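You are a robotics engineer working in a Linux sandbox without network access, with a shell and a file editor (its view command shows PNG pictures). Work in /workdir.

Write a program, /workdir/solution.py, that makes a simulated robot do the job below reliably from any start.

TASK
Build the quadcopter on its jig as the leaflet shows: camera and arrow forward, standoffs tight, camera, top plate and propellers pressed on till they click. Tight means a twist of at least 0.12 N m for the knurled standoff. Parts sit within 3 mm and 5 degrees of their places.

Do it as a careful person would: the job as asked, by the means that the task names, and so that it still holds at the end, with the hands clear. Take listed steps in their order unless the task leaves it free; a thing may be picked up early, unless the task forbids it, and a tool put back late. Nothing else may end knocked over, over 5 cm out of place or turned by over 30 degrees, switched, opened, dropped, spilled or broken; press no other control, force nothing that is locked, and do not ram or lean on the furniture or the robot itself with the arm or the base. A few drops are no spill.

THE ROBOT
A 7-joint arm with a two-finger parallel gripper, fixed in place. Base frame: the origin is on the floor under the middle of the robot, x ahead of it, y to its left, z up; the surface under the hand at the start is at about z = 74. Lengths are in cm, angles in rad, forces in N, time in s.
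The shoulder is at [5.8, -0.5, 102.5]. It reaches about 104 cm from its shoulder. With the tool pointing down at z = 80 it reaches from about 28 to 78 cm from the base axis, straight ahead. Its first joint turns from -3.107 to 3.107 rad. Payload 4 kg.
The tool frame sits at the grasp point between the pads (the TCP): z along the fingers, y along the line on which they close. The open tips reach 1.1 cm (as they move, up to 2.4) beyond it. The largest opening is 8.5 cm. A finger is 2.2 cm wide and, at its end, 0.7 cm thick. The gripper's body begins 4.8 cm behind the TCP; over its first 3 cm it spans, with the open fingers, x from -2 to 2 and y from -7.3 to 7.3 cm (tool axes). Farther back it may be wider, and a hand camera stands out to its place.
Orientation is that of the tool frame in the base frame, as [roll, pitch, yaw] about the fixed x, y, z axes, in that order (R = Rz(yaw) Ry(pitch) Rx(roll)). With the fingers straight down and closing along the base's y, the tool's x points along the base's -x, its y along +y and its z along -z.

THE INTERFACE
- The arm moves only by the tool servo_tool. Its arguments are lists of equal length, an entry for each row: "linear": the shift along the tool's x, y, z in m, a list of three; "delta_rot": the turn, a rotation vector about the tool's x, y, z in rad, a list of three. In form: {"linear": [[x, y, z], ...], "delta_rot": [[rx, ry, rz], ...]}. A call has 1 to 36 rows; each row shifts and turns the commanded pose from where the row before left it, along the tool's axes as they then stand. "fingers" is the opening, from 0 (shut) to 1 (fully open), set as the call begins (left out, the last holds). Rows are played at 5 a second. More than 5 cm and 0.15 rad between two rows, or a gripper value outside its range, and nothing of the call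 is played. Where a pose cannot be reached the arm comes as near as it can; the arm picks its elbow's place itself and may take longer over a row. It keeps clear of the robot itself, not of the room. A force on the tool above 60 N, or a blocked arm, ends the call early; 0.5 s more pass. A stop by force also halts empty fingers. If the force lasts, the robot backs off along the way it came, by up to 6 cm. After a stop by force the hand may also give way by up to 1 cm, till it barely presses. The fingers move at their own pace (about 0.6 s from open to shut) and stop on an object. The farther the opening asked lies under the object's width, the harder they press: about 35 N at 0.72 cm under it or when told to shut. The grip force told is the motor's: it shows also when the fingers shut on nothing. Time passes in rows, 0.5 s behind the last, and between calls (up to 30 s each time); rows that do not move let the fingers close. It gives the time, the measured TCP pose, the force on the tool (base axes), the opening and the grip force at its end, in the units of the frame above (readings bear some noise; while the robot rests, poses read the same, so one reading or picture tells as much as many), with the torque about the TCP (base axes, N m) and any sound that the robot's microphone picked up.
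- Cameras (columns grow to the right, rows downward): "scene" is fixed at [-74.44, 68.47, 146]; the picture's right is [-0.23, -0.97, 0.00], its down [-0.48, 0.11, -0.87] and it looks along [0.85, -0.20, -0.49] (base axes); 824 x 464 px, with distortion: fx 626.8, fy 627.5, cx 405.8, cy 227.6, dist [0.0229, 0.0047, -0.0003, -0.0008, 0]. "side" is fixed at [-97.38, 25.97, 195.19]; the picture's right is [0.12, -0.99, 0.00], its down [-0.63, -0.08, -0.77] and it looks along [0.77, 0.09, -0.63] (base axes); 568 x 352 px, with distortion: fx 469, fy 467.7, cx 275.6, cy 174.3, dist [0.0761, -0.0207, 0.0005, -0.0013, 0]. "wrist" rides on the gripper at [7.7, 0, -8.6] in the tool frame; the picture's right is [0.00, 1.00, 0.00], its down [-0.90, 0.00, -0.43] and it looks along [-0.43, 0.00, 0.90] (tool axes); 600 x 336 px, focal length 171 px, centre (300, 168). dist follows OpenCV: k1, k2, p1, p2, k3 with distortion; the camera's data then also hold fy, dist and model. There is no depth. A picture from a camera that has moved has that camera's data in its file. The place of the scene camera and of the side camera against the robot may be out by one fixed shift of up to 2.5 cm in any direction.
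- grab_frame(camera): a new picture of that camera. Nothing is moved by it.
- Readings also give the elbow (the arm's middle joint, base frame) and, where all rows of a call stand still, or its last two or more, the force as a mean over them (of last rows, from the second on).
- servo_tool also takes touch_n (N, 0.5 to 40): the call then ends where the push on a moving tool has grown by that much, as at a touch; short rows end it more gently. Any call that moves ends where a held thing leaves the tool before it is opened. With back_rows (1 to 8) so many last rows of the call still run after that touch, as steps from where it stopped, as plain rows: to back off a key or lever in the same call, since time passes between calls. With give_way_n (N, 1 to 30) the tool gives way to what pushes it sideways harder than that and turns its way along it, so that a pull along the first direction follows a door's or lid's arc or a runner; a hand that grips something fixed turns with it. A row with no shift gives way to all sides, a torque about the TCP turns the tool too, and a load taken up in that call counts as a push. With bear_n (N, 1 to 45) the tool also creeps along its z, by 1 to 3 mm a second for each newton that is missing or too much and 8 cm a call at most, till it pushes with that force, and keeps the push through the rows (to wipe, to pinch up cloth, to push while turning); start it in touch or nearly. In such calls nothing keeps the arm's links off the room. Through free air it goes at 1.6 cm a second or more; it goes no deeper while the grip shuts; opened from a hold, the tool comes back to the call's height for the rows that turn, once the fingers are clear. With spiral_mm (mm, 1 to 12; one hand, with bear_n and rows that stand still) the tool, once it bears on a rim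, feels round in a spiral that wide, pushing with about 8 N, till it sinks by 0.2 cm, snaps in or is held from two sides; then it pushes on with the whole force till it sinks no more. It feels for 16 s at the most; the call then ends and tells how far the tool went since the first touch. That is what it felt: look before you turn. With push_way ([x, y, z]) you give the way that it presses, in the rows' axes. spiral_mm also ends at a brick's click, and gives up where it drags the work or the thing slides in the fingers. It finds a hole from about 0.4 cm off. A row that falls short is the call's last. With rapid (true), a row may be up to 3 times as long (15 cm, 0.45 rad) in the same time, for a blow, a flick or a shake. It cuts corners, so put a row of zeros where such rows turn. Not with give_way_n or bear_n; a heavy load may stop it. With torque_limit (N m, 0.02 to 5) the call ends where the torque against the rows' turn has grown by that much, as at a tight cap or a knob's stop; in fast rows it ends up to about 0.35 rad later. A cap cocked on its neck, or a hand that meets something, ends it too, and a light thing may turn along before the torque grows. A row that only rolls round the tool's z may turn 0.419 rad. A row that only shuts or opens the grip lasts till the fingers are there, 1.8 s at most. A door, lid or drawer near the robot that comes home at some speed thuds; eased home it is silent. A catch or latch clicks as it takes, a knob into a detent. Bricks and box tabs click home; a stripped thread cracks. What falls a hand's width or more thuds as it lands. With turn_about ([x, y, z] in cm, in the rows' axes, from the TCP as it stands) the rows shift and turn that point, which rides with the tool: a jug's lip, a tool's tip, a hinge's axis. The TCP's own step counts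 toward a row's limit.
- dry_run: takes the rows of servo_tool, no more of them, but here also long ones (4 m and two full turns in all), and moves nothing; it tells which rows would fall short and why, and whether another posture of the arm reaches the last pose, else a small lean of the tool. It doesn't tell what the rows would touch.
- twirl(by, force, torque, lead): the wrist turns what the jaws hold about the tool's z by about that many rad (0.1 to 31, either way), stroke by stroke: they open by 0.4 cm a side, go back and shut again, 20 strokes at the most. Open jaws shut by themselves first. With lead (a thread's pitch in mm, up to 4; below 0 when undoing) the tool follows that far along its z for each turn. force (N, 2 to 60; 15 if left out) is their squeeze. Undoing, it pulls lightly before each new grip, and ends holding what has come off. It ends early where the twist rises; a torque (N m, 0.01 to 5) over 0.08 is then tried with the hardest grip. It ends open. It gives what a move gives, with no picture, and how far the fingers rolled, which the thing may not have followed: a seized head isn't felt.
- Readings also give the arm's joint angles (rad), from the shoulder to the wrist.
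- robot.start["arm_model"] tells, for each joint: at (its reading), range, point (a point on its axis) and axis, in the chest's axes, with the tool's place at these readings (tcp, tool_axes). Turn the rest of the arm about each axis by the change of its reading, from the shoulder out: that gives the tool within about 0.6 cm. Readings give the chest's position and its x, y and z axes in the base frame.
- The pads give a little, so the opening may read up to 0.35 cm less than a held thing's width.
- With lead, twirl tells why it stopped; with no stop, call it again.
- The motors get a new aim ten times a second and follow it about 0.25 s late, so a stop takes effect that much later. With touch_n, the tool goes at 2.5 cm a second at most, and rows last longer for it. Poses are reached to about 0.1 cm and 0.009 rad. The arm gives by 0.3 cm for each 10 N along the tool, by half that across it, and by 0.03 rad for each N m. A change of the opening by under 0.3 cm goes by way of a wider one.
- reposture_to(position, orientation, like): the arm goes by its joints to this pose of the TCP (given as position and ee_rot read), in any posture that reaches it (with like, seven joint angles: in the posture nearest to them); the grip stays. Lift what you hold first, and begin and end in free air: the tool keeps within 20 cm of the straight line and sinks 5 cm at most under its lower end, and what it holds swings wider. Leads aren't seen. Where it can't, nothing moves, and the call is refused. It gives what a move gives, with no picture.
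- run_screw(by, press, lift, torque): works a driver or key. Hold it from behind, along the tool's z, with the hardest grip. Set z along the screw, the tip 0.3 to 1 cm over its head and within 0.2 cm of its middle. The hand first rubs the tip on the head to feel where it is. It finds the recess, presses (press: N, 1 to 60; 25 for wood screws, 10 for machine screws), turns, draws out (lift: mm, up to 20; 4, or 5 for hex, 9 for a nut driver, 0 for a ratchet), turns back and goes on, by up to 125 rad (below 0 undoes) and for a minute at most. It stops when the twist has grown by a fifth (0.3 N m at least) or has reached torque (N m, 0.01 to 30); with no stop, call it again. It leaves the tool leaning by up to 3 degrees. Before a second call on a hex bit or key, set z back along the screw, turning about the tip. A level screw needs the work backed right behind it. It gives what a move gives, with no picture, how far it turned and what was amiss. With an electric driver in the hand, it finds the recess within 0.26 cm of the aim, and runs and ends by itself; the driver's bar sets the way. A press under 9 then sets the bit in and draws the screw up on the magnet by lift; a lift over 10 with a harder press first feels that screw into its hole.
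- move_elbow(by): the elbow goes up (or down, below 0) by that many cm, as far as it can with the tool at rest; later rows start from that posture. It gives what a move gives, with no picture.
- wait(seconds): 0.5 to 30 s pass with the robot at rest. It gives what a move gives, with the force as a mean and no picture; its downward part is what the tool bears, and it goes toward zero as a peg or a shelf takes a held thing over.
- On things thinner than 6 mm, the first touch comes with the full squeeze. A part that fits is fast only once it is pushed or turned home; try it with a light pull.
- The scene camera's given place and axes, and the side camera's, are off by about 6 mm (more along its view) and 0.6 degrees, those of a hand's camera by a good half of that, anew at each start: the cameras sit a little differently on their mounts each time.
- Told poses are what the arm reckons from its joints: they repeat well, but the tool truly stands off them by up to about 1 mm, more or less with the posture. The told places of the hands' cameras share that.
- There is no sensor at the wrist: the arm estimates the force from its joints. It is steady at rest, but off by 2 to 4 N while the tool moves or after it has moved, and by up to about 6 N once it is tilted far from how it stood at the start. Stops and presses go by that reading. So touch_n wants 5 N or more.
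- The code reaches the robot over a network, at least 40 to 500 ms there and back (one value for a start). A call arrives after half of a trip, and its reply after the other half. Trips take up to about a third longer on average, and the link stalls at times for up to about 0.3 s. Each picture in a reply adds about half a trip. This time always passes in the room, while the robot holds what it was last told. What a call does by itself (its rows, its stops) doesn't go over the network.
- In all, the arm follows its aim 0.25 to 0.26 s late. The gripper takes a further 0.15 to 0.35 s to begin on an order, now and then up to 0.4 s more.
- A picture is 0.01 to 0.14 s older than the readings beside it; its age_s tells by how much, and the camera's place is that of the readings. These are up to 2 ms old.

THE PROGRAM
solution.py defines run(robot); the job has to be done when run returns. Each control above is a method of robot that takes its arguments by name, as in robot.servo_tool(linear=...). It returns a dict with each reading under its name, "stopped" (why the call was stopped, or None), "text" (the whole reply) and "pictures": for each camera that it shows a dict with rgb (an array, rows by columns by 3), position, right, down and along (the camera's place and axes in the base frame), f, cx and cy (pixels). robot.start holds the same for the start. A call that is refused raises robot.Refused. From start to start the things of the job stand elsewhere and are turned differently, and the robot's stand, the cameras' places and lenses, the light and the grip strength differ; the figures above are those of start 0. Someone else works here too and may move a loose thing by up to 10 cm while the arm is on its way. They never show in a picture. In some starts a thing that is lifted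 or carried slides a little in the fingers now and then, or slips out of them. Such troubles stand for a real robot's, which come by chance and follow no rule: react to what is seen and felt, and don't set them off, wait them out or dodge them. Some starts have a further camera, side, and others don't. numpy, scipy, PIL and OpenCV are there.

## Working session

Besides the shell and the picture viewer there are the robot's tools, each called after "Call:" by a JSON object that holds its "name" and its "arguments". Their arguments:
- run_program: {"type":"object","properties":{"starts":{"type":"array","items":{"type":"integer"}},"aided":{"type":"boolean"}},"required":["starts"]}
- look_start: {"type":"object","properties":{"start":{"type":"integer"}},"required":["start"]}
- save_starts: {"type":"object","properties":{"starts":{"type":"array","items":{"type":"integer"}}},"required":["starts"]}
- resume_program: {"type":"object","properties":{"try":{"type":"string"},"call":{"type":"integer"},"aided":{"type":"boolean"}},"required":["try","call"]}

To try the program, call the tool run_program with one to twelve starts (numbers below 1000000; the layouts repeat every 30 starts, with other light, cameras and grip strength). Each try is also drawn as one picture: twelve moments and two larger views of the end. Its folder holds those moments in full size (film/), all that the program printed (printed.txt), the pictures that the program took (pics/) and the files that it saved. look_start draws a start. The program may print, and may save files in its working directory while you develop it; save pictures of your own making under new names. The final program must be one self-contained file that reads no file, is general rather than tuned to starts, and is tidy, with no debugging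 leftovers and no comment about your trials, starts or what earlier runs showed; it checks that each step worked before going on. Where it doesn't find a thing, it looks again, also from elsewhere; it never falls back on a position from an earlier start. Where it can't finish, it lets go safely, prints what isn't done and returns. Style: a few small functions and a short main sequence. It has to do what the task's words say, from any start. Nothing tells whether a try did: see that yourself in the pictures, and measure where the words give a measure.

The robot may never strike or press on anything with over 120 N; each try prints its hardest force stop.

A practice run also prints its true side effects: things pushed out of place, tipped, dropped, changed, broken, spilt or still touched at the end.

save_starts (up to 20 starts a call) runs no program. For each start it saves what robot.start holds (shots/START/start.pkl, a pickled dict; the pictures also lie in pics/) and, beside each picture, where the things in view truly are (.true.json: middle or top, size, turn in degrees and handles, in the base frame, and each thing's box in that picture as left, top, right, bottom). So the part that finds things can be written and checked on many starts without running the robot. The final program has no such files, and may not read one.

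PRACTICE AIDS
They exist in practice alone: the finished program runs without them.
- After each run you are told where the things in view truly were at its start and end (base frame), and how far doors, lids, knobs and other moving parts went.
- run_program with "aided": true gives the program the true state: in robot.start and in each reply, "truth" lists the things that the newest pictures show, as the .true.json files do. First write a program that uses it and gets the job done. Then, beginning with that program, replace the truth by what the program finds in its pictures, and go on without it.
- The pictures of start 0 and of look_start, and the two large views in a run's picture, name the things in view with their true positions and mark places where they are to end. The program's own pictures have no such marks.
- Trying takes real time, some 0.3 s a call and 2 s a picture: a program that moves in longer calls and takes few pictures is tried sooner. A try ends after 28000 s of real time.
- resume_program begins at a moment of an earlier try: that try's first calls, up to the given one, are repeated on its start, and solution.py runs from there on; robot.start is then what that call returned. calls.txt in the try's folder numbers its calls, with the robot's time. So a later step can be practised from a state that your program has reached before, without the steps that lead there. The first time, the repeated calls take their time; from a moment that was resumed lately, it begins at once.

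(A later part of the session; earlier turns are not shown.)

```bash
cd /workdir/dev && cat s7_plan.py
```

```text
# ---------------------------------------------------------------- planning

CARRY = 9.5
PLAY = 0.9
STEEPEST = 1.0
AROUND = np.arange(16) * np.pi / 8
MAP_CORNER, MAP_CELL, MAP_SIZE = np.array([-32, -67]), 0.5, (124, 268)


def posture_cost(T):
    """How awkward these poses of the tool are for the arm; inf where it can't take them."""
    up, ahead = -T[..., :3, 2], T[..., :3, 0]
    wrist = T[..., :3, 3] + WRIST * up - SHOULDER
    span, azimuth = norm(wrist), np.arctan2(wrist[..., 1], wrist[..., 0])
    droop = np.arccos(np.clip((span ** 2 + FOREARM ** 2 - UPPER_ARM ** 2) / (2 * span * FOREARM), -1, 1))
    pitch = np.arcsin(wrist[..., 2] / span) - droop
    flat = (up[..., 0] + 1j * up[..., 1]) * np.exp(-1j * azimuth)
    wrist_bend = (flat.real + 1j * up[..., 2]) * -np.exp(-1j * pitch)
    level = ahead - ahead[..., 2:] / (1.000001 + up[..., 2:]) * (up + Z)
    heading = wrap(np.arctan2(level[..., 1], level[..., 0]) - azimuth)
    lean = np.arccos(np.clip(up[..., 2], -1, 1))
    roll = abs(heading - 0.4 * flat.imag) + 0.4 * lean
    able = ((span > NEAREST) & (span < FARTHEST) & (azimuth < LEFTMOST) & (wrist_bend.real > -0.35) & (roll < 2.8)
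            & (lean < STEEPEST + 0.15))
    strain = (0.4 * ramp(span, FARTHEST - 3, FARTHEST) + 0.5 * ramp(roll, 2, 2.8) + 0.8 * ramp(wrist_bend.imag, -0.1, 0.3)
              + 0.4 * ramp(azimuth, LEFTMOST - 0.4, LEFTMOST))
    return np.where(able, lean + strain, np.inf)


def within_reach(T):
    """The pose, shifted toward or away from the shoulder if need be."""
    wrist = place(T, -WRIST * Z) - SHOULDER
    near, far = (np.sqrt(max(span ** 2 - wrist[2] ** 2, 400)) for span in (NEAREST, FARTHEST))
    radius = norm(wrist[:2])
    return shifted(T, wrist * [1, 1, 0] * (np.clip(radius, near, far) / radius - 1))


def lowest(T, corners):
    return (T[..., 2, :3] @ corners.T).min(-1) + T[..., 2, 3]


def hull_of(width):
    return hand_shape(round(min(width, 8.5), 1))


def clearance(T, width, cloud):
    """The gap between the hand and the points that it does not pass over."""
    hull = hull_of(width)
    local = place(inv(T), cloud[cloud[:, 2] > lowest(T, hull.corners) - 0.02])
    return hull.depth(local[(abs(local[:, :2]) < 11).all(1)]).min(initial=9)


def crowding(T, width, cloud):
    """The cost of working the fingers here; inf where they would hit something."""
    room = min(clearance(T, width + PLAY, cloud), clearance(T, width, cloud))
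    return np.inf if room < 0.08 else 1.5 * ramp(room, 0.7, 0) ** 2


def cheapest(costs, more):
    """The index at which cost and further cost are least. The further cost is worked out only where it matters."""
    totals = {}
    for i in np.argsort(costs)[:600]:
        if costs[i] > min(totals.values(), default=np.inf):
            break
        totals[i] = costs[i] + more(i)
    return min(totals, key=totals.get)


def grounded(T, shape, level=0):
    return shifted(T, (level - lowest(T, shape.corners)) * Z)


def setting_down(kind, held, width, give=0.0):
    """The most upright way to let go of a held part on the bench: its pose then, the rest it falls to, and the cost."""
    for rest, steepest in product(kind.rests, STEEPEST + give - np.arange(4) * 0.06):
        lean = swing(-(rest @ inv(held))[:3, 2], Z)
        excess = max(norm(lean) - steepest, 0)
        T = grounded(pose(turn=unit(lean) * excess) @ rest, kind.shape)
        steady = max(kind.steady, 0.4 * (tilt_of(rest) > 0.1))
        if excess < steady + 0.06 + give and lowest(T @ inv(held), hull_of(width).corners) > -0.08 - 3 * give:
            return T, rest, tilt_of(rest) + 0.5 * excess
    return grounded(kind.rests[0], kind.shape), kind.rests[0], np.inf


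class Grip:
    """A pose of the tool in a part's frame."""

    def __init__(self, kind, T, width, cost):
        self.kind, self.pose, self.width = kind, T, width
        self.lean = np.arccos(np.clip(-T[2, 2], -1, 1))
        blind = T[:2, 0] @ T[:2, 3] > 5
        self.cost = cost + 0.3 * blind

    @cached_property
    def extra(self):
        """What it costs if the grip can't stand the part upright; inf if the hand would hit the part itself."""
        cloud = place(inv(self.pose), self.kind.shape.cloud)
        if any(hull_of(self.width + play).depth(cloud).min() < room for play, room in ((0, -.05), (.3, .03), (PLAY, .03))):
            return np.inf
        return 2 * setting_down(self.kind, inv(self.pose), self.width)[2]


@lru_cache(None)
def pad_poses(width, height, steep):
    """Poses of the tool on a handle, leaning about the line of closing, each with what it costs."""
    line, poses = np.linspace(0.01, height, 12)[:, None] * Z, []
    for flip, lean in product((0, np.pi), np.arange(-9, 10) * np.pi / 18):
        T = yawed(flip) @ DOWN @ pose(turn=lean * Y)
        low = -np.sign(T[2, 0] + 1e-9)
        corner, inward = (1.1 * low, 0, reach_of_tips(width)), -low * np.sign(T[0, 0])
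        aslant = steep and abs(lean) > 0.6
        offsets = (.9, .6, .3, -.3, -.6) if aslant else [max(0.3, 1.1 - 1.7 * abs(lean))] * int(abs(lean) < 0.9)
        for offset, level in product(offsets, (-.4, 0, .2, .4, .6)[1 - aslant:]):
            G = pose((-inward * offset, 0, level * height)) @ T @ inv(pose(corner))
            on_pad = place(inv(G), line)
            share = np.mean((abs(on_pad[:, 0]) < 1.11) & (on_pad[:, 2] < corner[2]))
            if share > 0.3:
                poses.append((G, 0.5 * abs(lean) + 3 * (1 - share) ** 2 + 0.2 * abs(level)))
    return poses


@lru_cache(None)
def grips_of(kind):
    return [Grip(kind, frame @ G, width, cost + more) for frame, width, height, cost in kind.handles
            for G, more in pad_poses(width, height, len(kind.rests) > 1)]


def righting_grips(kind, rest):
    """Poses of the tool, one of each direction, that take a part from this rest and can stand it upright."""
    rest, poses = grounded(rest, kind.shape), {}
    for grip in grips_of(kind):
        direction = tuple(grip.pose[:3, :3].round(2).ravel())
        if direction not in poses and grip.lean < STEEPEST + kind.steady + 0.06:
            if lowest(rest @ grip.pose, hull_of(grip.width).corners) > 0.05 and grip.extra < 1.5:
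                poses[direction] = rest @ grip.pose
    return np.reshape(list(poses.values()), (-1, 4, 4))


Plan = namedtuple("Plan", "grip seat cost")


def choose_grip(thing, cloud, floor, failures, seats=None):
    """The cheapest grip on the thing. With seats, only one that also works at one of them."""
    limit = 0.01 if thing.kind is STANDOFF else 0.36
    grips = [grip for grip in grips_of(thing.kind) if seats is None or grip.lean < limit]
    if seats is not None and any(sits_over(thing, seat) for seat in seats):
        seats = seats[[np.argmax(seats[:, :3, 0] @ thing.T[:3, 0])]]
    poses = np.array([grip.pose for grip in grips])
    tools = thing.T @ poses
    costs = [grip.cost for grip in grips] + posture_cost(tools) + 0.1 * posture_cost(shifted(tools, 3 * Z))
    for T in failures:
        costs += 1.2 * (norm(tools[:, :3, 3] - T[:3, 3]) < 1.5) * (abs(tools[:, :3, 1] @ T[:3, 1]) > 0.95)
    there = np.zeros((1, len(grips)))
    if seats is not None:
        there = posture_cost(seats[:, None] @ poses) + posture_cost(shifted(seats[:, None] @ poses, 3 * Z))
    near = cloud[norm(cloud - thing.middle) < 40]
    best = Plan(None, None, np.inf)
    for i in np.argsort(costs + there.min(0)):
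        grip = grips[i]
        if costs[i] + there[:, i].min() >= best.cost:
            break
        if lowest(tools[i], hull_of(grip.width).corners) < floor or costs[i] + grip.extra >= best.cost:
            continue
        cost = costs[i] + grip.extra + crowding(tools[i], grip.width, near)
        for k in np.argsort(there[:, i]):
            if cost + there[k, i] < best.cost:
                seat = None if seats is None else seats[k]
                total = cost + there[k, i] + (0 if seat is None else crowding(seat @ grip.pose, grip.width, cloud))
                if total < best.cost:
                    best = Plan(grip, seat, total)
    return best


def sits_over(thing, seat):
    """Whether the part is already on the studs, pins or socket of its seat."""
    off = gap(thing.T, seat, thing.shape.middle)
    turned = 0 if thing.kind.spins else abs(off[5])
    return norm(off[:2]) < 0.25 and -0.4 < off[2] < thing.kind.entry and tilt_of(thing.T) < 0.12 and turned < 0.08


def overhang(upper, lower):
    """How many points of one thing lie over the other."""
    if norm(upper.middle - lower.middle) > upper.shape.radius + lower.shape.radius:
        return 0
    eye, points = place(inv(lower.T), lower.middle + 1000 * Z), place(inv(lower.T), upper.cloud)
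    distance = lower.shape.cast(eye, unit(points - eye))[0]
    return np.sum(np.isfinite(distance) & (distance > norm(points - eye)))


class Bench:
    """What is known of the bench: the jig, the leaflet, the loose parts and the fitted ones."""

    def __init__(self, jig, leaflet):
        self.jig, self.leaflet, self.floor = jig, leaflet, jig[2, 3]
        self.loose, self.built, self.lifted = [], [], []
        self.failures, self.doubts, self.bad_spots, self.mishaps = [], [], [], []
        self.fixed = [(JIG, jig), (RACKS, jig)]
        self.fixed_cloud = np.vstack([place(T, shape.cloud) for shape, T in [*self.fixed, (LEAFLET_ROOM, leaflet)]])
        self.airframe = [Thing(kind, jig @ seat) for kind, seat in STEPS]

    def bodies(self, without=None):
        return self.fixed + bodies(thing for thing in self.built + self.loose if thing is not without)

    def cloud(self, things):
        return np.vstack([self.fixed_cloud, *(thing.cloud for thing in self.built + things)])

    def others(self, thing):
        return [other for other in self.loose if other is not thing]

    def wanted(self):
        return Counter(kind for kind, _ in STEPS) - Counter(thing.kind for thing in self.built)

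    def update(self, views, point=None, radius=65):
        """Find the loose parts anew, all of them or those round a point."""
        middle = np.zeros(2) if point is None else place(inv(self.jig), point)[:2]
        low, high = np.maximum(middle - radius, (-30, -64)), np.minimum(middle + radius, (25, 64))
        near = [thing for thing in self.loose if abs(place(inv(self.jig), thing.middle)[:2] - middle).max() < radius]
        far = [thing for thing in self.loose if thing not in near]
        for view in views:
            view.confine([(BENCH_TOP, self.jig)])
            view.disregard([(LEAFLET_ROOM, self.leaflet), *bodies(self.built + far)])
        unseen = self.wanted() - Counter(thing.kind for thing in far if thing.trust > 0.4 and not self.doubted(thing))
        fresh = detect(self.wanted(), views, self.jig, low, (*high, 8 if self.built else 4),
                       self.fixed + bodies(self.built + far), near, [kind for kind in self.wanted() if not unseen[kind]])
        ranked = sorted(fresh + far, key=lambda thing: self.doubted(thing) - thing.trust - 0.25 * (thing in fresh))
        self.loose = [thing for kind, count in self.wanted().items() for thing in [t for t in ranked if t.kind is kind][:count]]
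        return [thing for thing in fresh if thing in self.loose]

    def doubted(self, thing):
        """Whether eyes or fingers have twice failed to find such a part here."""
        return sum(doubt.kind is thing.kind and norm(doubt.middle - thing.middle) < 2.5 for doubt in self.doubts) > 1

    def lying_on(self, thing):
        return [other for other in self.others(thing) if overhang(other, thing) > max(3, overhang(thing, other))]

    def plan(self, thing, seats=None):
        return choose_grip(thing, self.cloud(self.others(thing)), self.floor, self.failures, seats)

    def first_to_move(self, thing, waiting=()):
        """The part that has to go first for this one to come free: itself, one on it, one beside it, or None."""
        hindering, free = self.lying_on(thing), self.plan(thing).grip is not None
        if not free and (grip := choose_grip(thing, self.cloud([]), self.floor, self.failures).grip):
            hindering += sorted(self.others(thing), key=lambda t: clearance(thing.T @ grip.pose, grip.width + PLAY, t.cloud))[:1]
        for other in hindering:
            if other not in waiting and (first := self.first_to_move(other, (*waiting, thing))):
                return first
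        return thing if free else None

    def in_the_way(self, seat):
        """The loose parts that are on the jig or close to a seat."""
        def on_jig(thing):
            return abs(place(inv(self.jig), thing.cloud)[:, :2]).max(1).min() < 9.5

        return [t for t in self.loose if (on_jig(t) or seat.distance(t.cloud).min() < 1) and not self.doubted(t)]

    def scraping(self, points, shift, things):
        """How much the points come up against the jig, the airframe and these things on a straight way."""
        cloud = self.cloud(things)
        path = points + np.linspace(0, shift, 2 + int(norm(shift) / 0.4))[:, None]
        gaps = KDTree(cloud[cloud[:, 2] > points[:, 2].min() + 0.3]).query(path, distance_upper_bound=3)[0]
        return np.exp(-gaps / 0.4).sum() / len(points)

    def way_out(self, points):
        """The shifts that bring these points off a peg and out from under the airframe, if they are under it."""
        roof = self.heights(bodies(self.built), -1)
        shifts = [polar(reach, angle) for reach in np.arange(0, 14, 0.5) for angle in AROUND]
        free = [shift for shift in shifts if (points[:, 2] > roof[self.cells(points + shift)]).all()]
        if points[:, 2].min() > self.floor + 2.2 or not free or not free[0].any():
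            return []
        airframe = KDTree(np.vstack([thing.cloud for thing in self.built]))
        rise = next((z for z in (1, 0.6, 0.3) if airframe.query(points + z * Z)[0].min() > 0.3), 0.15) * Z
        return [rise, min(free[:80], key=lambda shift: self.scraping(points + rise, shift, self.loose))]

    def stroke(self, thing, ways, rise):
        """The poses at which shut fingers begin and end the best push on the thing, or None if they have no room."""
        others, points = self.others(thing), thing.cloud
        cloud, levels = self.cloud(others), points[:, 2].min() + np.array([.25, .55]) * min(np.ptp(points[:, 2]), 2)
        costs, strokes = [], []
        for way in ways:
            scraping = self.scraping(points, 2 * way, others)
            for quarter, lean, level in product(QUARTERS, (0, .4, -.4, .8, -.8), levels):
                T = tool_pose(thing.middle, np.arctan2(way[1], way[0]) + quarter) @ pose(turn=lean * Y)
                T = grounded(T @ pose(-reach_of_tips(0) * Z), hull_of(0), level)
                while clearance(T, 0, points) < 0.25:
                    T = shifted(T, -0.2 * way)
                costs.append(scraping + posture_cost(T) + 0.1 * (level - levels[0]) + rise * abs(np.sin(quarter)))
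                strokes.append([shifted(T, reach * (way + rise * Z)) for reach in (0, 1.2, 2.4)])

        def tightness(i):
            return max(crowding(T, 0, cloud) for T in strokes[i])

        best = cheapest(costs, tightness)
        return strokes[best][::2] if costs[best] + tightness(best) < np.inf else None

    def cells(self, points):
        """Where the points are on a map of the bench."""
        index = np.int32((place(inv(self.jig), points)[..., :2] - MAP_CORNER) / MAP_CELL)
        return tuple(np.moveaxis(np.clip(index, 0, np.array(MAP_SIZE) - 1), -1, 0))

    def heights(self, things, least):
        """A map of the tops of these bodies."""
        heights = np.full(MAP_SIZE, self.floor + least)
        for cloud in (place(T, shape.cloud) for shape, T in things):
            np.maximum.at(heights, self.cells(cloud), cloud[:, 2])
        return heights

    def ceiling(self):
        """A map of the height at which a part can be carried."""
        return cv2.dilate(self.heights([*self.bodies(), (CLUTTER, self.jig)], 3.9), np.ones((13, 13))) + 1.3

    def room(self):
        """A map of the distance from anything that a part should not be put on."""
        free = np.zeros(MAP_SIZE, np.uint8)
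        free[28:110, 8:-8] = 1
        unsearched = self.lifted if len(self.loose) + len(self.built) + 1 < len(STEPS) else []
        free[self.cells(self.cloud(self.loose + self.airframe + unsearched))] = 0
        return cv2.distanceTransform(cv2.erode(free, np.ones((2, 2))), cv2.DIST_L2, 3) * MAP_CELL

    def free_spot(self, load, width, start):
        """A pose on the bare bench for the held part, from which it is easy to take again."""
        room, (release, rest, _) = self.room(), setting_down(load.kind, load.T, width, 0.06)
        spots = place(self.jig, np.array(list(product(np.arange(-16, 23, 1.0), np.arange(-60, 60, 1.0), [0]))))
        away = norm((spots - SHOULDER)[:, :2])
        spots = spots[(room[self.cells(spots)] > 1.5) & (away > 32) & (away < 66)]
        frames = turned_at_random(6000, np.pi)
        frames[:, :3, 3] = CHANCE.choice(spots, len(frames))
        frames = frames @ pose(-place(release, load.shape.middle) * [1, 1, 0])
        poses, rim = frames @ release, thinned(load.shape.cloud, 1.5)
        gaps = room[self.cells(np.einsum("nij,mj->nmi", poses[:, :3, :3], rim) + poses[:, None, :3, 3])].min(1)
        tools = poses @ inv(load.T)
        costs = (posture_cost(tools) + 0.1 * posture_cost(shifted(tools, 6 * Z)) + 3 * ramp(gaps, 4, 0) ** 2
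                 + 0.008 * norm(tools[:, :3, 3] - start) + ramp(norm((poses[:, :3, 3] - SHOULDER)[:, :2]), 64, 72))
        if tilt_of(rest) > 0.1:
            costs += posture_cost(frames[:, None] @ righting_grips(load.kind, rest)).min(1, initial=4) + 2 * ramp(gaps, 7, 0)
        for point in self.bad_spots:
            costs += 2 * (norm(poses[:, :3, 3] - point) < 8)
        cloud, costs = self.cloud(self.loose), costs + 50 * (gaps < 0.4)
        return poses[cheapest(costs, lambda i: min(crowding(tools[i], width, cloud), 9))]
```

```bash
cd /workdir/dev && cat s8_act.py s9_main.py
```

```text
# ---------------------------------------------------------------- handling parts

PROBES = [polar(reach, angle) for reach, count in ((0.17, 3), (0.32, 5))
          for k in range(count) for angle in (k * np.pi / count, k * np.pi / count + np.pi)]


class Trouble(Exception):
    """A step went otherwise than planned."""


class Worker:
    """The hand at the bench. `load` is the part in the fingers, posed in the tool's frame."""

    def __init__(self, hand, bench):
        self.hand, self.bench, self.load, self.grip_width = hand, bench, None, 0
        _W[:] = [self]  #dev

    # -------- moving

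    def points(self):
        """Points all over the hand and its load, in the tool's frame."""
        hulls = [hull_of(width) for width in (self.hand.width, 1.5)]
        load = [place(self.load.T, self.load.shape.cloud)] if self.load else []
        return np.vstack([*(hull.corners for hull in hulls), hulls[0].cloud, *load])

    def raised(self, T, level=CARRY, way=Z):
        """The pose, drawn back along a way till the hand and its load are above a level."""
        return shifted(T, way / way[2] * max(0, self.bench.floor + level - lowest(T, self.points())))

    def clears_leaflet(self, T):
        points = np.vstack([self.points(), hull_of(8.5).cloud])
        return LEAFLET_ROOM.depth(place(inv(self.bench.leaflet) @ T, points)).min() > 0.5

    def forward(self, T):
        """The pose, brought toward the robot till it is level with the jig."""
        return shifted(T, self.bench.jig[:3, 0] * max(0, -place(inv(self.bench.jig), T[:3, 3])[0]))

    def route(self, *stops):
        """Poses over the stops, clear of all that stands on the bench. A load is kept low."""
        path = [stops[0], *(T for A, B in zip(stops, stops[1:]) for T in between(A, B, 4.2, 0.135))]
        ceiling, points = np.maximum(self.bench.ceiling(), 0 if self.load else self.bench.floor + CARRY), self.points()
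        needed = []
        for T in path:
            swept = place(within_reach(T), points)
            needed.append(T[2, 3] + max(0, (ceiling[self.bench.cells(swept)] - swept[:, 2]).max()))
        return [within_reach(shifted(T, (max(needed[max(k - 1, 0):k + 2]) - T[2, 3]) * Z)) for k, T in enumerate(path)]

    def travel(self, goal, **options):
        """Rise and go over the goal, round the leaflet."""
        for _ in range(2):
            A = self.hand.aim
            for via in ([], [self.forward(A)], [self.forward(goal)], [self.forward(A), self.forward(goal)]):
                path = self.route(A, *via, goal)
                if all(map(self.clears_leaflet, path[1:-1])):
                    break
            forced_drop(self, path)  #dev
            arrived = self.hand.go(*path, step=4.9, **options)
            self.check_load()
            if arrived:
                return
            note('travel short', extra(self.hand), self.hand.joints.round(2))  #dev
            self.straighten()
        raise Trouble("the arm does not get there")

    def straighten(self):
        """Rise, and bring the elbow up and the wrist back from its stops."""
        hand = self.hand
        hand.go(self.raised(hand.aim, CARRY + 3))
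        hand.play([hand.aim @ yawed(share * hand.joints[6]) for share in np.linspace(0, 0.15, 5)])
        hand.go(within_reach(self.raised(self.forward(hand.aim), 18)))
        hand.unfold(bearing(hand.aim))
        note(' straight', hand.joints.round(2))  #dev
        self.check_load()

    def move(self, *goals, **options):
        arrived = self.hand.go(*goals, **options)
        self.check_load()
        if not arrived:
            raise Trouble(f"the arm stopped: {self.hand.stopped}")

    def feel(self, goal, step, force=7):
        """Go toward the goal till something is touched. Tells how far it still is."""
        self.hand.go(goal, step=step, touch_n=force)
        self.check_load()
        return norm((self.hand.tool - goal)[:3, 3])

    @property
    def slipped(self):
        return "left the tool" in (self.hand.stopped or "") or self.hand.width < 0.5 * self.grip_width

    def check_load(self):
        if self.load and self.slipped:
            raise Trouble("the part slipped out")

    # -------- looking

    def look(self):
        return self.hand.look((BENCH, self.bench.jig))

    def viewpoint(self, T, point):
        """The pose, shifted till the leaflet neither touches the hand nor hides the point."""
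        leaflet = self.bench.leaflet
        side = place(inv(leaflet), point)[1]
        way = leaflet[:3, 1] * np.sign(side) if abs(side) > 22 else leaflet[:3, 0]
        for shift in range(40):
            goal = within_reach(shifted(T, shift * way))
            sight = place(inv(leaflet), np.linspace(place(goal, LENS), point, 12)[:-2])
            if self.clears_leaflet(goal) and (shift > 10 or LEAFLET_ROOM.depth(sight).min() > 1):
                return goal
        return within_reach(self.forward(T))

    def views_of(self, point, level=CARRY, offsets=((0, 5.5), (10, 0), (0, -5.5))):
        """Pictures of a point from some places above it."""
        if self.hand.twisted:
            self.straighten()
        away = (point - SHOULDER) * [1, 1, 0]
        roll = np.clip(wrap(lean_and_heading(self.hand.aim)[1] - bearing(self.hand.aim)), -1.6, 1.6)
        lean = np.interp(norm(away), (22, 32, 62, 90), (-.25, 0, 0, .7)) * np.cross(unit(away), Z)
        T = tool_pose(point, np.arctan2(away[1], away[0]) + roll, lean)
        views = []
        for x, y in offsets:
            self.travel(self.viewpoint(self.raised(T @ pose((-x, y, 0)), level, -T[:3, 2]), point), fingers=1)
            views.append(self.look())
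        return views

    def look_round(self, point):
        fresh = self.bench.update(self.views_of(point, 16, ((-6, 8), (10, 0), (-6, -8))), point, 18)
        note('look round', place(inv(self.bench.jig), point).round(0), [(t.kind.name[:6], round(float(t.trust), 2)) for t in fresh])  #dev

    def survey(self):
        self.travel(over(45, bearing(self.hand.aim), self.bench.floor + 21, 1.57), fingers=1)
        self.bench.update(survey(self.hand, self.bench.jig))
        report(self.bench)  #dev

    def examine(self, thing):
        """The part as close views show it, or None if it isn't there."""
        bench, views = self.bench, self.views_of(thing.middle)
        fresh = bench.update(views, thing.middle, 9)
        found = min((t for t in fresh if t.kind is thing.kind), key=lambda t: norm(t.middle - thing.middle), default=thing)
        needed = 0.3 if found in fresh else 0.55 if all(t.distance(thing.middle) > 0.3 for t in fresh) else np.inf
        found.views, bench.loose = views, bench.others(found)
        found.trust = self.refit(found) if needed < 1 else 0
        if found.trust > needed:
            bench.loose.append(found)
            return found
        note(' not found', thing.kind.name, fp(inv(self.bench.jig) @ thing.T), needed, off_truth(thing))  #dev
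        bench.doubts.append(Thing(thing.kind, thing.T))
        self.look_round(thing.middle)

    def refit(self, thing, bonus=0.0):
        """Fit the part to its views, lying level if they allow it. Gives the support."""
        others, shape, floor = self.bench.bodies(thing), thing.shape, self.bench.floor
        T, share = identify(thing, thing.views, others, floor, bonus)
        if thing.kind is STANDOFF and abs(T[2, 2]) < 0.7:
            T = T @ yawed(np.arctan2(-T[2, 0], T[2, 1]))
        if thing.kind in (CONTROLLER, FLIGHT) and T[2, 2] * (-1 if looks_plain(T, thing.views) else 1) < -0.7:
            T = T @ about(0.385 * Z, OVER)[0]
        turn = swing(T[:3, :3] @ thing.kind.rest_of(T)[2, :3], Z)
        level = nudged(T, np.r_[0, 0, 0, turn], place(T, shape.middle))
        level, its_share = fit(shape, level, thing.views, others, (3, 2, 2), (.5, .5, .5, 1e-4, 1e-4, .2))
        if its_share > share - 0.03:
            T, share = level, max(share, its_share)
        thing.T = grounded(T, shape, floor) if lowest(T, shape.corners) < floor + 0.25 else T
        note(' fit', thing.kind.name, fp(inv(self.bench.jig) @ thing.T), 'sup %.2f' % share, off_truth(thing))  #dev
        return share

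    def refit_load(self):
        """See how the part sits in the fingers. If it is not where it was, it is looked for where it can have slid to."""
        view, load, others = self.look(), self.load, self.bench.bodies()
        tool, pads = view.tool, reach_of_tips(self.grip_width) * Z - Z

        def attempt(x=0, z=0, swivel=0, spin=0, slack=(.2, .1, .2, .04, .15, .06)):
            start = nudged(load.T, np.r_[x, 0, z, swivel * Y], pads) @ yawed(spin)
            T, share = fit(load.shape, tool @ start, [view], others, (4, 3, 2, 2), slack, axes=tool[:3, :3])
            off = gap(inv(tool) @ T, load.T, place(inv(load.T), pads))
            return share - 0.15 * norm(off[:3]) - 0.25 * norm(off[3:]), share, inv(tool) @ T

        firm, loose = attempt(slack=(.06, .06, .06, .02, .04, .04)), attempt()
        best = loose if loose[1] > firm[1] + 0.06 else firm
        if best[0] < (0.3 if load.kind is STANDOFF else 0.55):
            slides = [*product((-.4, 0, .4), (0, .4, .8), (-.5, -.25, 0, .25, .5)), *product([0], [0], [0], (-.27, -.13, .13, .27))]
            other = max((attempt(*slide) for slide in slides), key=lambda a: a[0])
            note('  wide %.2f %.2f' % (best[0], other[0]))  #dev
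            best = other if other[0] > best[0] + 0.12 else best
        note(' held', fm(gap(best[2], load.T, load.shape.middle)), 'sup %.2f w %.2f' % (best[1], self.hand.width), off_truth(Thing(load.kind, tool @ best[2])))  #dev
        if best[1] < 0.25:
            raise Trouble("the part is not seen in the fingers")
        load.T = best[2]

    # -------- taking and putting down

    def approach(self, thing, grip):
        """Bring the fingers over the part and look at it once more. Gives the pose of the tool on it."""
        goal = thing.T @ grip.pose
        back, top = -goal[:3, 2], thing.cloud[:, 2].max() - self.bench.floor
        self.travel(self.raised(goal, CARRY, back), fingers=min(1, (grip.width + PLAY) / 8.5))
        self.move(self.raised(shifted(goal, 3 * back), top + 0.5, back), step=2.5)
        view, before = self.look(), thing.T
        edges = Edges(thing.shape, before, view, self.bench.bodies(thing), 3)
        note(' hover col %.2f sup %.2f n %d' % (evidence(thing.shape, thing.T[None], [view])[1][0], support([edges], thing.T), len(edges.points)))  #dev
        if support([edges], before) < max(0.2, 0.32 - evidence(thing.shape, before[None], [view])[1][0]):
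            raise Trouble("the part has moved")
        thing.views.append(view)
        self.refit(thing, 0.05)
        thing.views = []
        if norm(turn_of(thing.T @ inv(before))) > 0.7:
            raise Trouble("the part lies otherwise")
        return thing.T @ grip.pose

    def grasp(self, thing, grip):
        hand, goal = self.hand, self.approach(thing, grip)
        back = -goal[:3, 2]
        self.bench.failures.append(goal)
        self.move(shifted(goal, back * ((hand.aim - goal)[:3, 3] @ back)))
        if self.feel(shifted(goal, 0.4 * back), 0.5, 8) > 0.3 or self.feel(goal, 0.2, 9) > 0.3:
            raise Trouble("the fingers met something")
        hand.open(0, 3)
        note(' shut', '%.2f of %.2f' % (hand.width, grip.width), hand.force.round(0))  #dev
        if not -0.35 < hand.width - grip.width < 0.35:
            hand.open(max(hand.width, grip.width) + PLAY)
            self.bench.doubts.append(Thing(thing.kind, thing.T))
            raise Trouble("the grip has the wrong width")
        self.bench.loose.remove(thing)
        self.load, self.grip_width = Thing(thing.kind, inv(hand.tool) @ thing.T), grip.width

    def lift(self):
        if self.load.kind in (BOTTOM, CLAMP, TOP):
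            self.bench.lifted.append(Thing(self.load.kind, self.hand.tool @ self.load.T))
        shifts = self.bench.way_out(place(self.hand.tool, self.points()))
        if shifts: note(' way out', np.round(shifts, 1).tolist())  #dev
        blocked = any(self.feel(shifted(self.hand.aim, shift), 0.3) > 0.5 for shift in shifts)
        if blocked or self.feel(shifted(self.hand.aim, 1.5 * Z), 0.5, 20) > 0.5:
            self.let_go()
            raise Trouble("the part is caught")
        self.travel(self.hand.aim)
        self.refit_load()
        self.bench.failures.pop()

    def let_go(self):
        """Open the fingers a little and draw them back. Gives the part as it was left."""
        thing, self.load = Thing(self.load.kind, self.hand.tool @ self.load.T, 0.6), None
        hand, width = self.hand, self.grip_width + PLAY
        if hand.width < self.grip_width + 0.5:
            hand.open(width, 2, max(0, self.bench.floor - lowest(hand.aim, hull_of(width).corners)))
        self.withdraw()
        return thing

    def withdraw(self):
        back = -self.hand.aim[:3, 2]
        if lowest(self.hand.aim, self.points()) < self.bench.floor + CARRY - 0.5:
            self.hand.go(shifted(self.hand.aim, 2 * back), step=1)
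            self.hand.go(within_reach(self.raised(self.hand.aim, CARRY, back)))

    def put_aside(self, look=True):
        """Stand the held part on a free spot."""
        bench = self.bench
        spot = bench.free_spot(self.load, self.grip_width, self.hand.aim[:3, 3])
        bench.bad_spots.append(spot[:3, 3])
        self.travel(spot @ inv(self.load.T))
        if look:
            self.refit_load()
        goal = self.raised(spot @ inv(self.load.T), 0)
        spare = lowest(goal, hull_of(self.grip_width).corners) - bench.floor
        self.move(shifted(goal, 2.5 * Z), step=2.5)
        if self.feel(shifted(goal, 0.4 * Z), 0.5) > 0.6:
            raise Trouble("the spot is taken")
        self.feel(shifted(goal, -np.clip(spare, 0.1, 0.6) * Z), 0.12, 6)
        note(' aside', fp(inv(self.bench.jig) @ spot), fm(gap(self.hand.tool @ self.load.T, spot, np.zeros(3))), self.hand.force.round(0))  #dev
        bench.bad_spots.pop()
        bench.loose.append(self.let_go())

    def shove(self, thing, ways, rise=0.0):
        """Push a part with shut fingers; a rising stroke tips it over. Tells whether there was room for that."""
        stroke = self.bench.stroke(thing, ways, rise)
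        if stroke is None:
            return False
        start, end = stroke
        back = -start[:3, 2]
        note(' shove', rise, fp(inv(self.bench.jig) @ thing.T), fp(inv(self.bench.jig) @ start), (end - start)[:3, 3].round(1))  #dev
        self.travel(self.raised(start, CARRY, back), fingers=0)
        self.move(shifted(start, 3 * back), step=2.5)
        if self.feel(start, 0.5) < 0.3:
            self.feel(end, 0.25)
        self.withdraw()
        return True

    def topple(self, thing):
        """Push over a propeller that stands on its nose."""
        across = unit(np.cross(thing.T[:3, 0], Z))
        return self.shove(thing, [way for way in (across, -across) if way @ thing.T[:3, 2] < 0.2], 0.65)

    def recover(self):
        """Get the hand free and empty, and see what lies under it."""
        for _ in range(3):
            with suppress(Trouble):
                if self.load and not self.slipped:
                    return self.put_aside(look=False)
        if self.load and not self.slipped:
            self.hand.go(shifted(self.hand.aim, (self.bench.floor - lowest(self.hand.aim, self.points())) * Z), step=0.5, touch_n=7)
        point = place(self.hand.tool @ self.load.T, self.load.shape.middle) if self.load else self.hand.tool[:3, 3].copy()
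        point[2] = self.bench.floor + 1
        self.bench.mishaps.append(point)
        if self.load:
            self.let_go()
        self.withdraw()
        with suppress(Trouble):
            self.look_round(point)

    # -------- fitting

    def height(self, seat):
        return (self.hand.tool @ self.load.T)[2, 3] - seat[2, 3]

    def bear(self, force, rows, **options):
        """Push down with a force, then ease off."""
        hand = self.hand
        hand.play([hand.aim] * rows, bear_n=force, push_way=(-hand.aim[2, :3]).tolist(), **options)
        hand.aim = shifted(hand.tool, -0.03 * max(hand.force[2], 0) * Z)
        note(' bear', force, options, hand.force.round(0), extra(hand))  #dev
        self.check_load()
        hand.play([shifted(hand.aim, 0.03 * max(hand.force[2] - 4, 0) * Z)])

    def probe(self, seat):
        """While the part stands on a stud's tip, lift it and try beside that. Rubbing would drag the loose frame along."""
        goal, entry = seat @ inv(self.load.T), self.load.kind.entry
        for offset in PROBES:
            if self.height(seat) < entry - 0.6:
                break
            beside = goal @ pose(offset)
            self.move(shifted(self.hand.aim, (entry + 0.5 - self.height(seat)) * Z), shifted(beside, (entry + 0.5) * Z))
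            self.feel(shifted(beside, -0.15 * Z), 0.25)
            note(' probe', fm(gap(self.hand.tool @ self.load.T, seat, np.zeros(3))))  #dev
        if self.load.kind.stop < self.height(seat) < entry - 0.6:
            self.let_go()
            raise Trouble("the part sticks on its way down")

    def spiral(self, seat):
        """Rub the part round on its rim, for as long as it sinks."""
        for _ in range(3):
            before = self.height(seat)
            if before > self.load.kind.stop:
                self.bear(20 if self.load.kind.clicks else 10, 3, spiral_mm=3)
                note(' after', fm(gap(self.hand.tool @ self.load.T, seat, np.zeros(3))))  #dev
            if self.height(seat) > before - 0.2:
                break

    def lower(self, seat):
        """Let the held part down, feeling for its place if it stands up. Tells whether it got there."""
        goal, kind = seat @ inv(self.load.T), self.load.kind
        self.feel(shifted(goal, self.height(seat) * Z), 0.25)
        self.feel(shifted(goal, -0.15 * Z), 0.25)
        note(' down', fm(gap(self.hand.tool @ self.load.T, seat, np.zeros(3))), self.hand.force.round(0), extra(self.hand))  #dev
        self.probe(seat) if kind.on_studs else self.spiral(seat)
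        return self.height(seat) <= kind.stop

    def thread(self, seat):
        """Bring the held part down over its studs, pins or socket."""
        kind = self.load.kind
        self.travel(shifted(seat, (kind.entry + 0.8) * Z) @ inv(self.load.T))
        for _ in range(3):
            self.move(shifted(seat, (kind.entry + 0.8) * Z) @ inv(self.load.T), step=2.5)
            self.refit_load()
            goal = seat @ inv(self.load.T)
            if tilt_of(goal @ DOWN) > 0.55 or clearance(goal, self.grip_width, self.bench.cloud([])) < -0.25:
                raise Trouble("the part has shifted in the fingers")
            self.move(shifted(goal, (kind.entry + 0.4) * Z))
            if self.lower(seat):
                return
        raise Trouble("the part does not go on")

    def click(self, seat, clicks):
        """Press till a click has been heard. Without one, the part has to stand a light pull."""
        for force in (15, 25, 35):
            if self.hand.clicks == clicks:
                self.bear(force, 8)
                note(' pressed', fm(gap(self.hand.tool @ self.load.T, seat, np.zeros(3))))  #dev
        if self.hand.clicks == clicks and self.feel(shifted(self.hand.aim, 0.9 * Z), 0.1) < 0.2:
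            raise Trouble("the part does not click")

    def centre(self, seat):
        """Take up the play of the arm that the held propeller is on. Gives the propeller's pose."""
        here, jig = (self.hand.tool @ self.load.T)[:3, 3], self.bench.jig
        off = (min((place(jig, polar(14, a)) for a in DIAGONALS), key=lambda p: norm(p - here)) - here) * [1, 1, 0]
        if norm(off) > 0.15:
            self.feel(shifted(self.hand.aim, off), 0.06)
            note(' centre', (off * 10).round(1), self.hand.force.round(0), extra(self.hand))  #dev
        return shifted(seat, (self.hand.tool @ self.load.T - seat)[:3, 3] * [1, 1, 0])

    def tighten(self, seat):
        """Screw the standoff down, with the hand on its axis."""
        hand = self.hand
        if norm((hand.tool - seat)[:2, 3]) > 0.15 or tilt_of(hand.tool @ DOWN) > 0.04:
            note(' recentre', (hand.tool - seat)[:2, 3].round(2), round(tilt_of(hand.tool @ DOWN), 2))  #dev
            load, self.load = self.load, None
            hand.open(self.grip_width + PLAY, 2)
            self.move(tool_pose(place(seat, 4.7 * Z), lean_and_heading(hand.aim)[1]), step=0.5)
            self.load = Thing(STANDOFF, inv(hand.tool) @ shifted(seat, 0.4 * Z))
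        for _ in range(5):
            hand.read(hand.robot.twirl(by=21, force=15, torque=0.2, lead=0.8))
            hand.aim = hand.tool
            note(' twirl', fm(gap(self.hand.tool @ self.load.T, seat, np.zeros(3)))[:16], extra(hand))  #dev
            if "rose to the torque" in hand.text:
                return
        self.let_go()
        raise Trouble("the standoff does not get tight")

    def confirm(self, thing):
        """Check that a part sits on its seat, the right way round."""
        views, others = [self.look()], self.bench.bodies()
        for _ in range(2):
            T, share = fit(thing.shape, thing.T, views, others, (5, 3, 2), (.3, .3, .3, .1, .1, .1))
            off = gap(T, thing.T, thing.shape.middle)
            rival = max((fit(thing.shape, T @ guise, views, others, (3, 2))[1] for guise in thing.kind.guises), default=0)
            note(' end', fm(off), 'sup %.2f rival %.2f col %.2f' % (share, rival, evidence(thing.shape, thing.T[None], views)[1][0]), off_truth(thing))  #dev
            askew = norm(off[3:5 if thing.kind is STANDOFF else 6]) > max(0.08, 0.25 / thing.shape.radius)
            if share > max(0.35, rival - 0.06) and norm(off[:3]) < 0.28 and not askew:
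                return self.bench.built.append(thing)
            views = views + self.views_of(thing.middle) if len(views) == 1 else views
        self.bench.loose.append(Thing(thing.kind, T, share))
        raise Trouble("the part is not on its seat")

    def install(self, thing, plan):
        """Take the part to its seat, unless it is there already, and make it fast."""
        self.grasp(thing, plan.grip)
        clicks, seat = self.hand.clicks, plan.seat
        if not (sits_over(thing, seat) and self.lower(seat)):
            self.lift()
            self.thread(seat)
        if thing.kind.clicks:
            self.click(seat, clicks)
        if thing.kind in PROPELLERS:
            seat = self.centre(seat)
        if thing.kind is STANDOFF:
            self.tighten(seat)
        self.let_go()
        self.confirm(Thing(thing.kind, seat))

    def find_seat(self, seat, carriers):
        """Move a seat to where the part that carries it is: the airframe has some play."""
        carrier = min((t for t in self.bench.built if t.kind in carriers), key=lambda t: norm(t.middle - seat.middle))
        views = self.views_of(seat.middle)
        T, share = fit(carrier.shape, carrier.T, views, self.bench.bodies(carrier), (4, 3, 2), (.05, .05, .05, 1e-4, 1e-4, .05))
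        note(' seat', fm(gap(T, carrier.T, place(inv(carrier.T), seat.middle))), 'sup %.2f' % share)  #dev
        if share > 0.4:
            seat.T, carrier.T = shifted(seat.T, (T @ inv(carrier.T) @ seat.T - seat.T)[:3, 3] * [1, 1, 0]), T


# ---------------------------------------------------------------- the job

def survey(hand, jig):
    """Pictures of the whole bench from two arcs."""
    ahead, views = bearing(jig @ DOWN), []
    for radius, z, roll, sweep in ((52, 21, 1.57, np.linspace(1.1, -1.1, 9)), (60, 25, 0, np.linspace(-1, 1, 6))):
        for azimuth in ahead + sweep:
            start = bearing(hand.aim)
            hand.go(*(over(radius, a, jig[2, 3] + z, roll) for a in np.linspace(start, azimuth, 2 + int(abs(azimuth - start) / 0.4))[1:]))
            views.append(hand.look((BENCH, jig)))
    return views


def search(worker, kind):
    """The handiest loose part of the kind. If none is known, the bench is searched from above and then from close by."""
    bench = worker.bench
    places = 2 * bench.mishaps[-1:] + [thing.middle for thing in bench.lifted] + [None]
    places += list(place(bench.jig, [(x, y, 1) for y in (25, 50, 0, -25, -50) for x in (10, -12)]))
    for point in places:
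        if any(thing.kind is kind and not bench.doubted(thing) for thing in bench.loose):
            break
        worker.survey() if point is None else worker.look_round(point)
    return min((thing for thing in bench.loose if thing.kind is kind), default=None,
               key=lambda t: 200 * bench.doubted(t) + 50 * len(bench.lying_on(t)) + norm(t.middle - bench.jig[:3, 3]))


def advance(worker, thing, seat=None, urge=0):
    """One move toward fitting a part: move what hinders it, stand it where it can be taken straight, or fit it."""
    bench = worker.bench
    for _ in range(4):
        thing = worker.examine(thing)
        if thing is None or (thing.kind in PROPELLERS and tilt_of(thing.T) > 2 and worker.topple(thing)):
            return
        first = bench.first_to_move(thing)
        if first is thing or first is None:
            break
        note(' first', first.kind.name)  #dev
        thing, seat = first, None
    if first is None or not thing.views:
        if thing.trust > 0.55 and lowest(thing.T, thing.shape.corners) < bench.floor + 2:
            if worker.shove(thing, [polar(1, angle) for angle in AROUND]):
                return
        bench.doubts.append(Thing(thing.kind, thing.T))
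        raise Trouble("no way to take the part")
    plan = bench.plan(thing)
    if seat:
        direct = bench.plan(thing, seat.T @ thing.kind.turns)
        plan = direct if direct.cost < plan.cost + 1.5 + urge else plan
    note(' plan', 'aside' if plan.seat is None else 'direct', 'at %.1f %.1f %.1f' % tuple(plan.grip.pose[:3, 3]), 'w %.1f lean %.0f cost %.2f' % (plan.grip.width, np.degrees(plan.grip.lean), plan.cost))  #dev
    if plan.seat is None:
        worker.grasp(thing, plan.grip)
        worker.lift()
        worker.put_aside()
    else:
        worker.install(thing, plan)


def fit_part(worker, seat):
    """Tells whether the part got onto its seat."""
    bench, count = worker.bench, len(worker.bench.built)
    note('==', seat.kind.name, 't %.0f cpu %.0f' % (worker.hand.time, _tm.process_time()))  #dev
    for tries in range(20):
        try:
            if seat.kind in (CAMERA, *PROPELLERS) and tries % 4 == 0:
                worker.find_seat(seat, [CLAMP] if seat.kind is CAMERA else ARMS)
            thing = search(worker, seat.kind)
            if thing is None:
                return False
            hindering = [other for other in bench.in_the_way(seat) if other is not thing]
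            advance(worker, hindering[0]) if hindering else advance(worker, thing, seat, 0.5 * tries)
        except Trouble as trouble:
            note('!!', trouble, extra(worker.hand))  #dev
            worker.recover()
        if len(bench.built) > count:
            return True
    return False


def run(robot):
    cv2.setNumThreads(1)
    hand = Hand(robot)
    jig, views = locate_jig(hand)
    if jig is None:
        return print("Nothing is built: the jig was not found.")
    views = views[1:] + survey(hand, jig)
    worker = Worker(hand, Bench(jig, find_leaflet(jig, views)))
    worker.bench.update(views)
    del views
    report(worker.bench)  #dev
    for number, seat in enumerate(worker.bench.airframe):
        if not fit_part(worker, seat):
            print("Not fitted:", ", ".join(kind.name for kind, _ in STEPS[number:]))
            break
    with suppress(Trouble):
        worker.travel(over(40, bearing(jig @ DOWN), jig[2, 3] + 25, 0), fingers=1)
    finish(worker)  #dev
```

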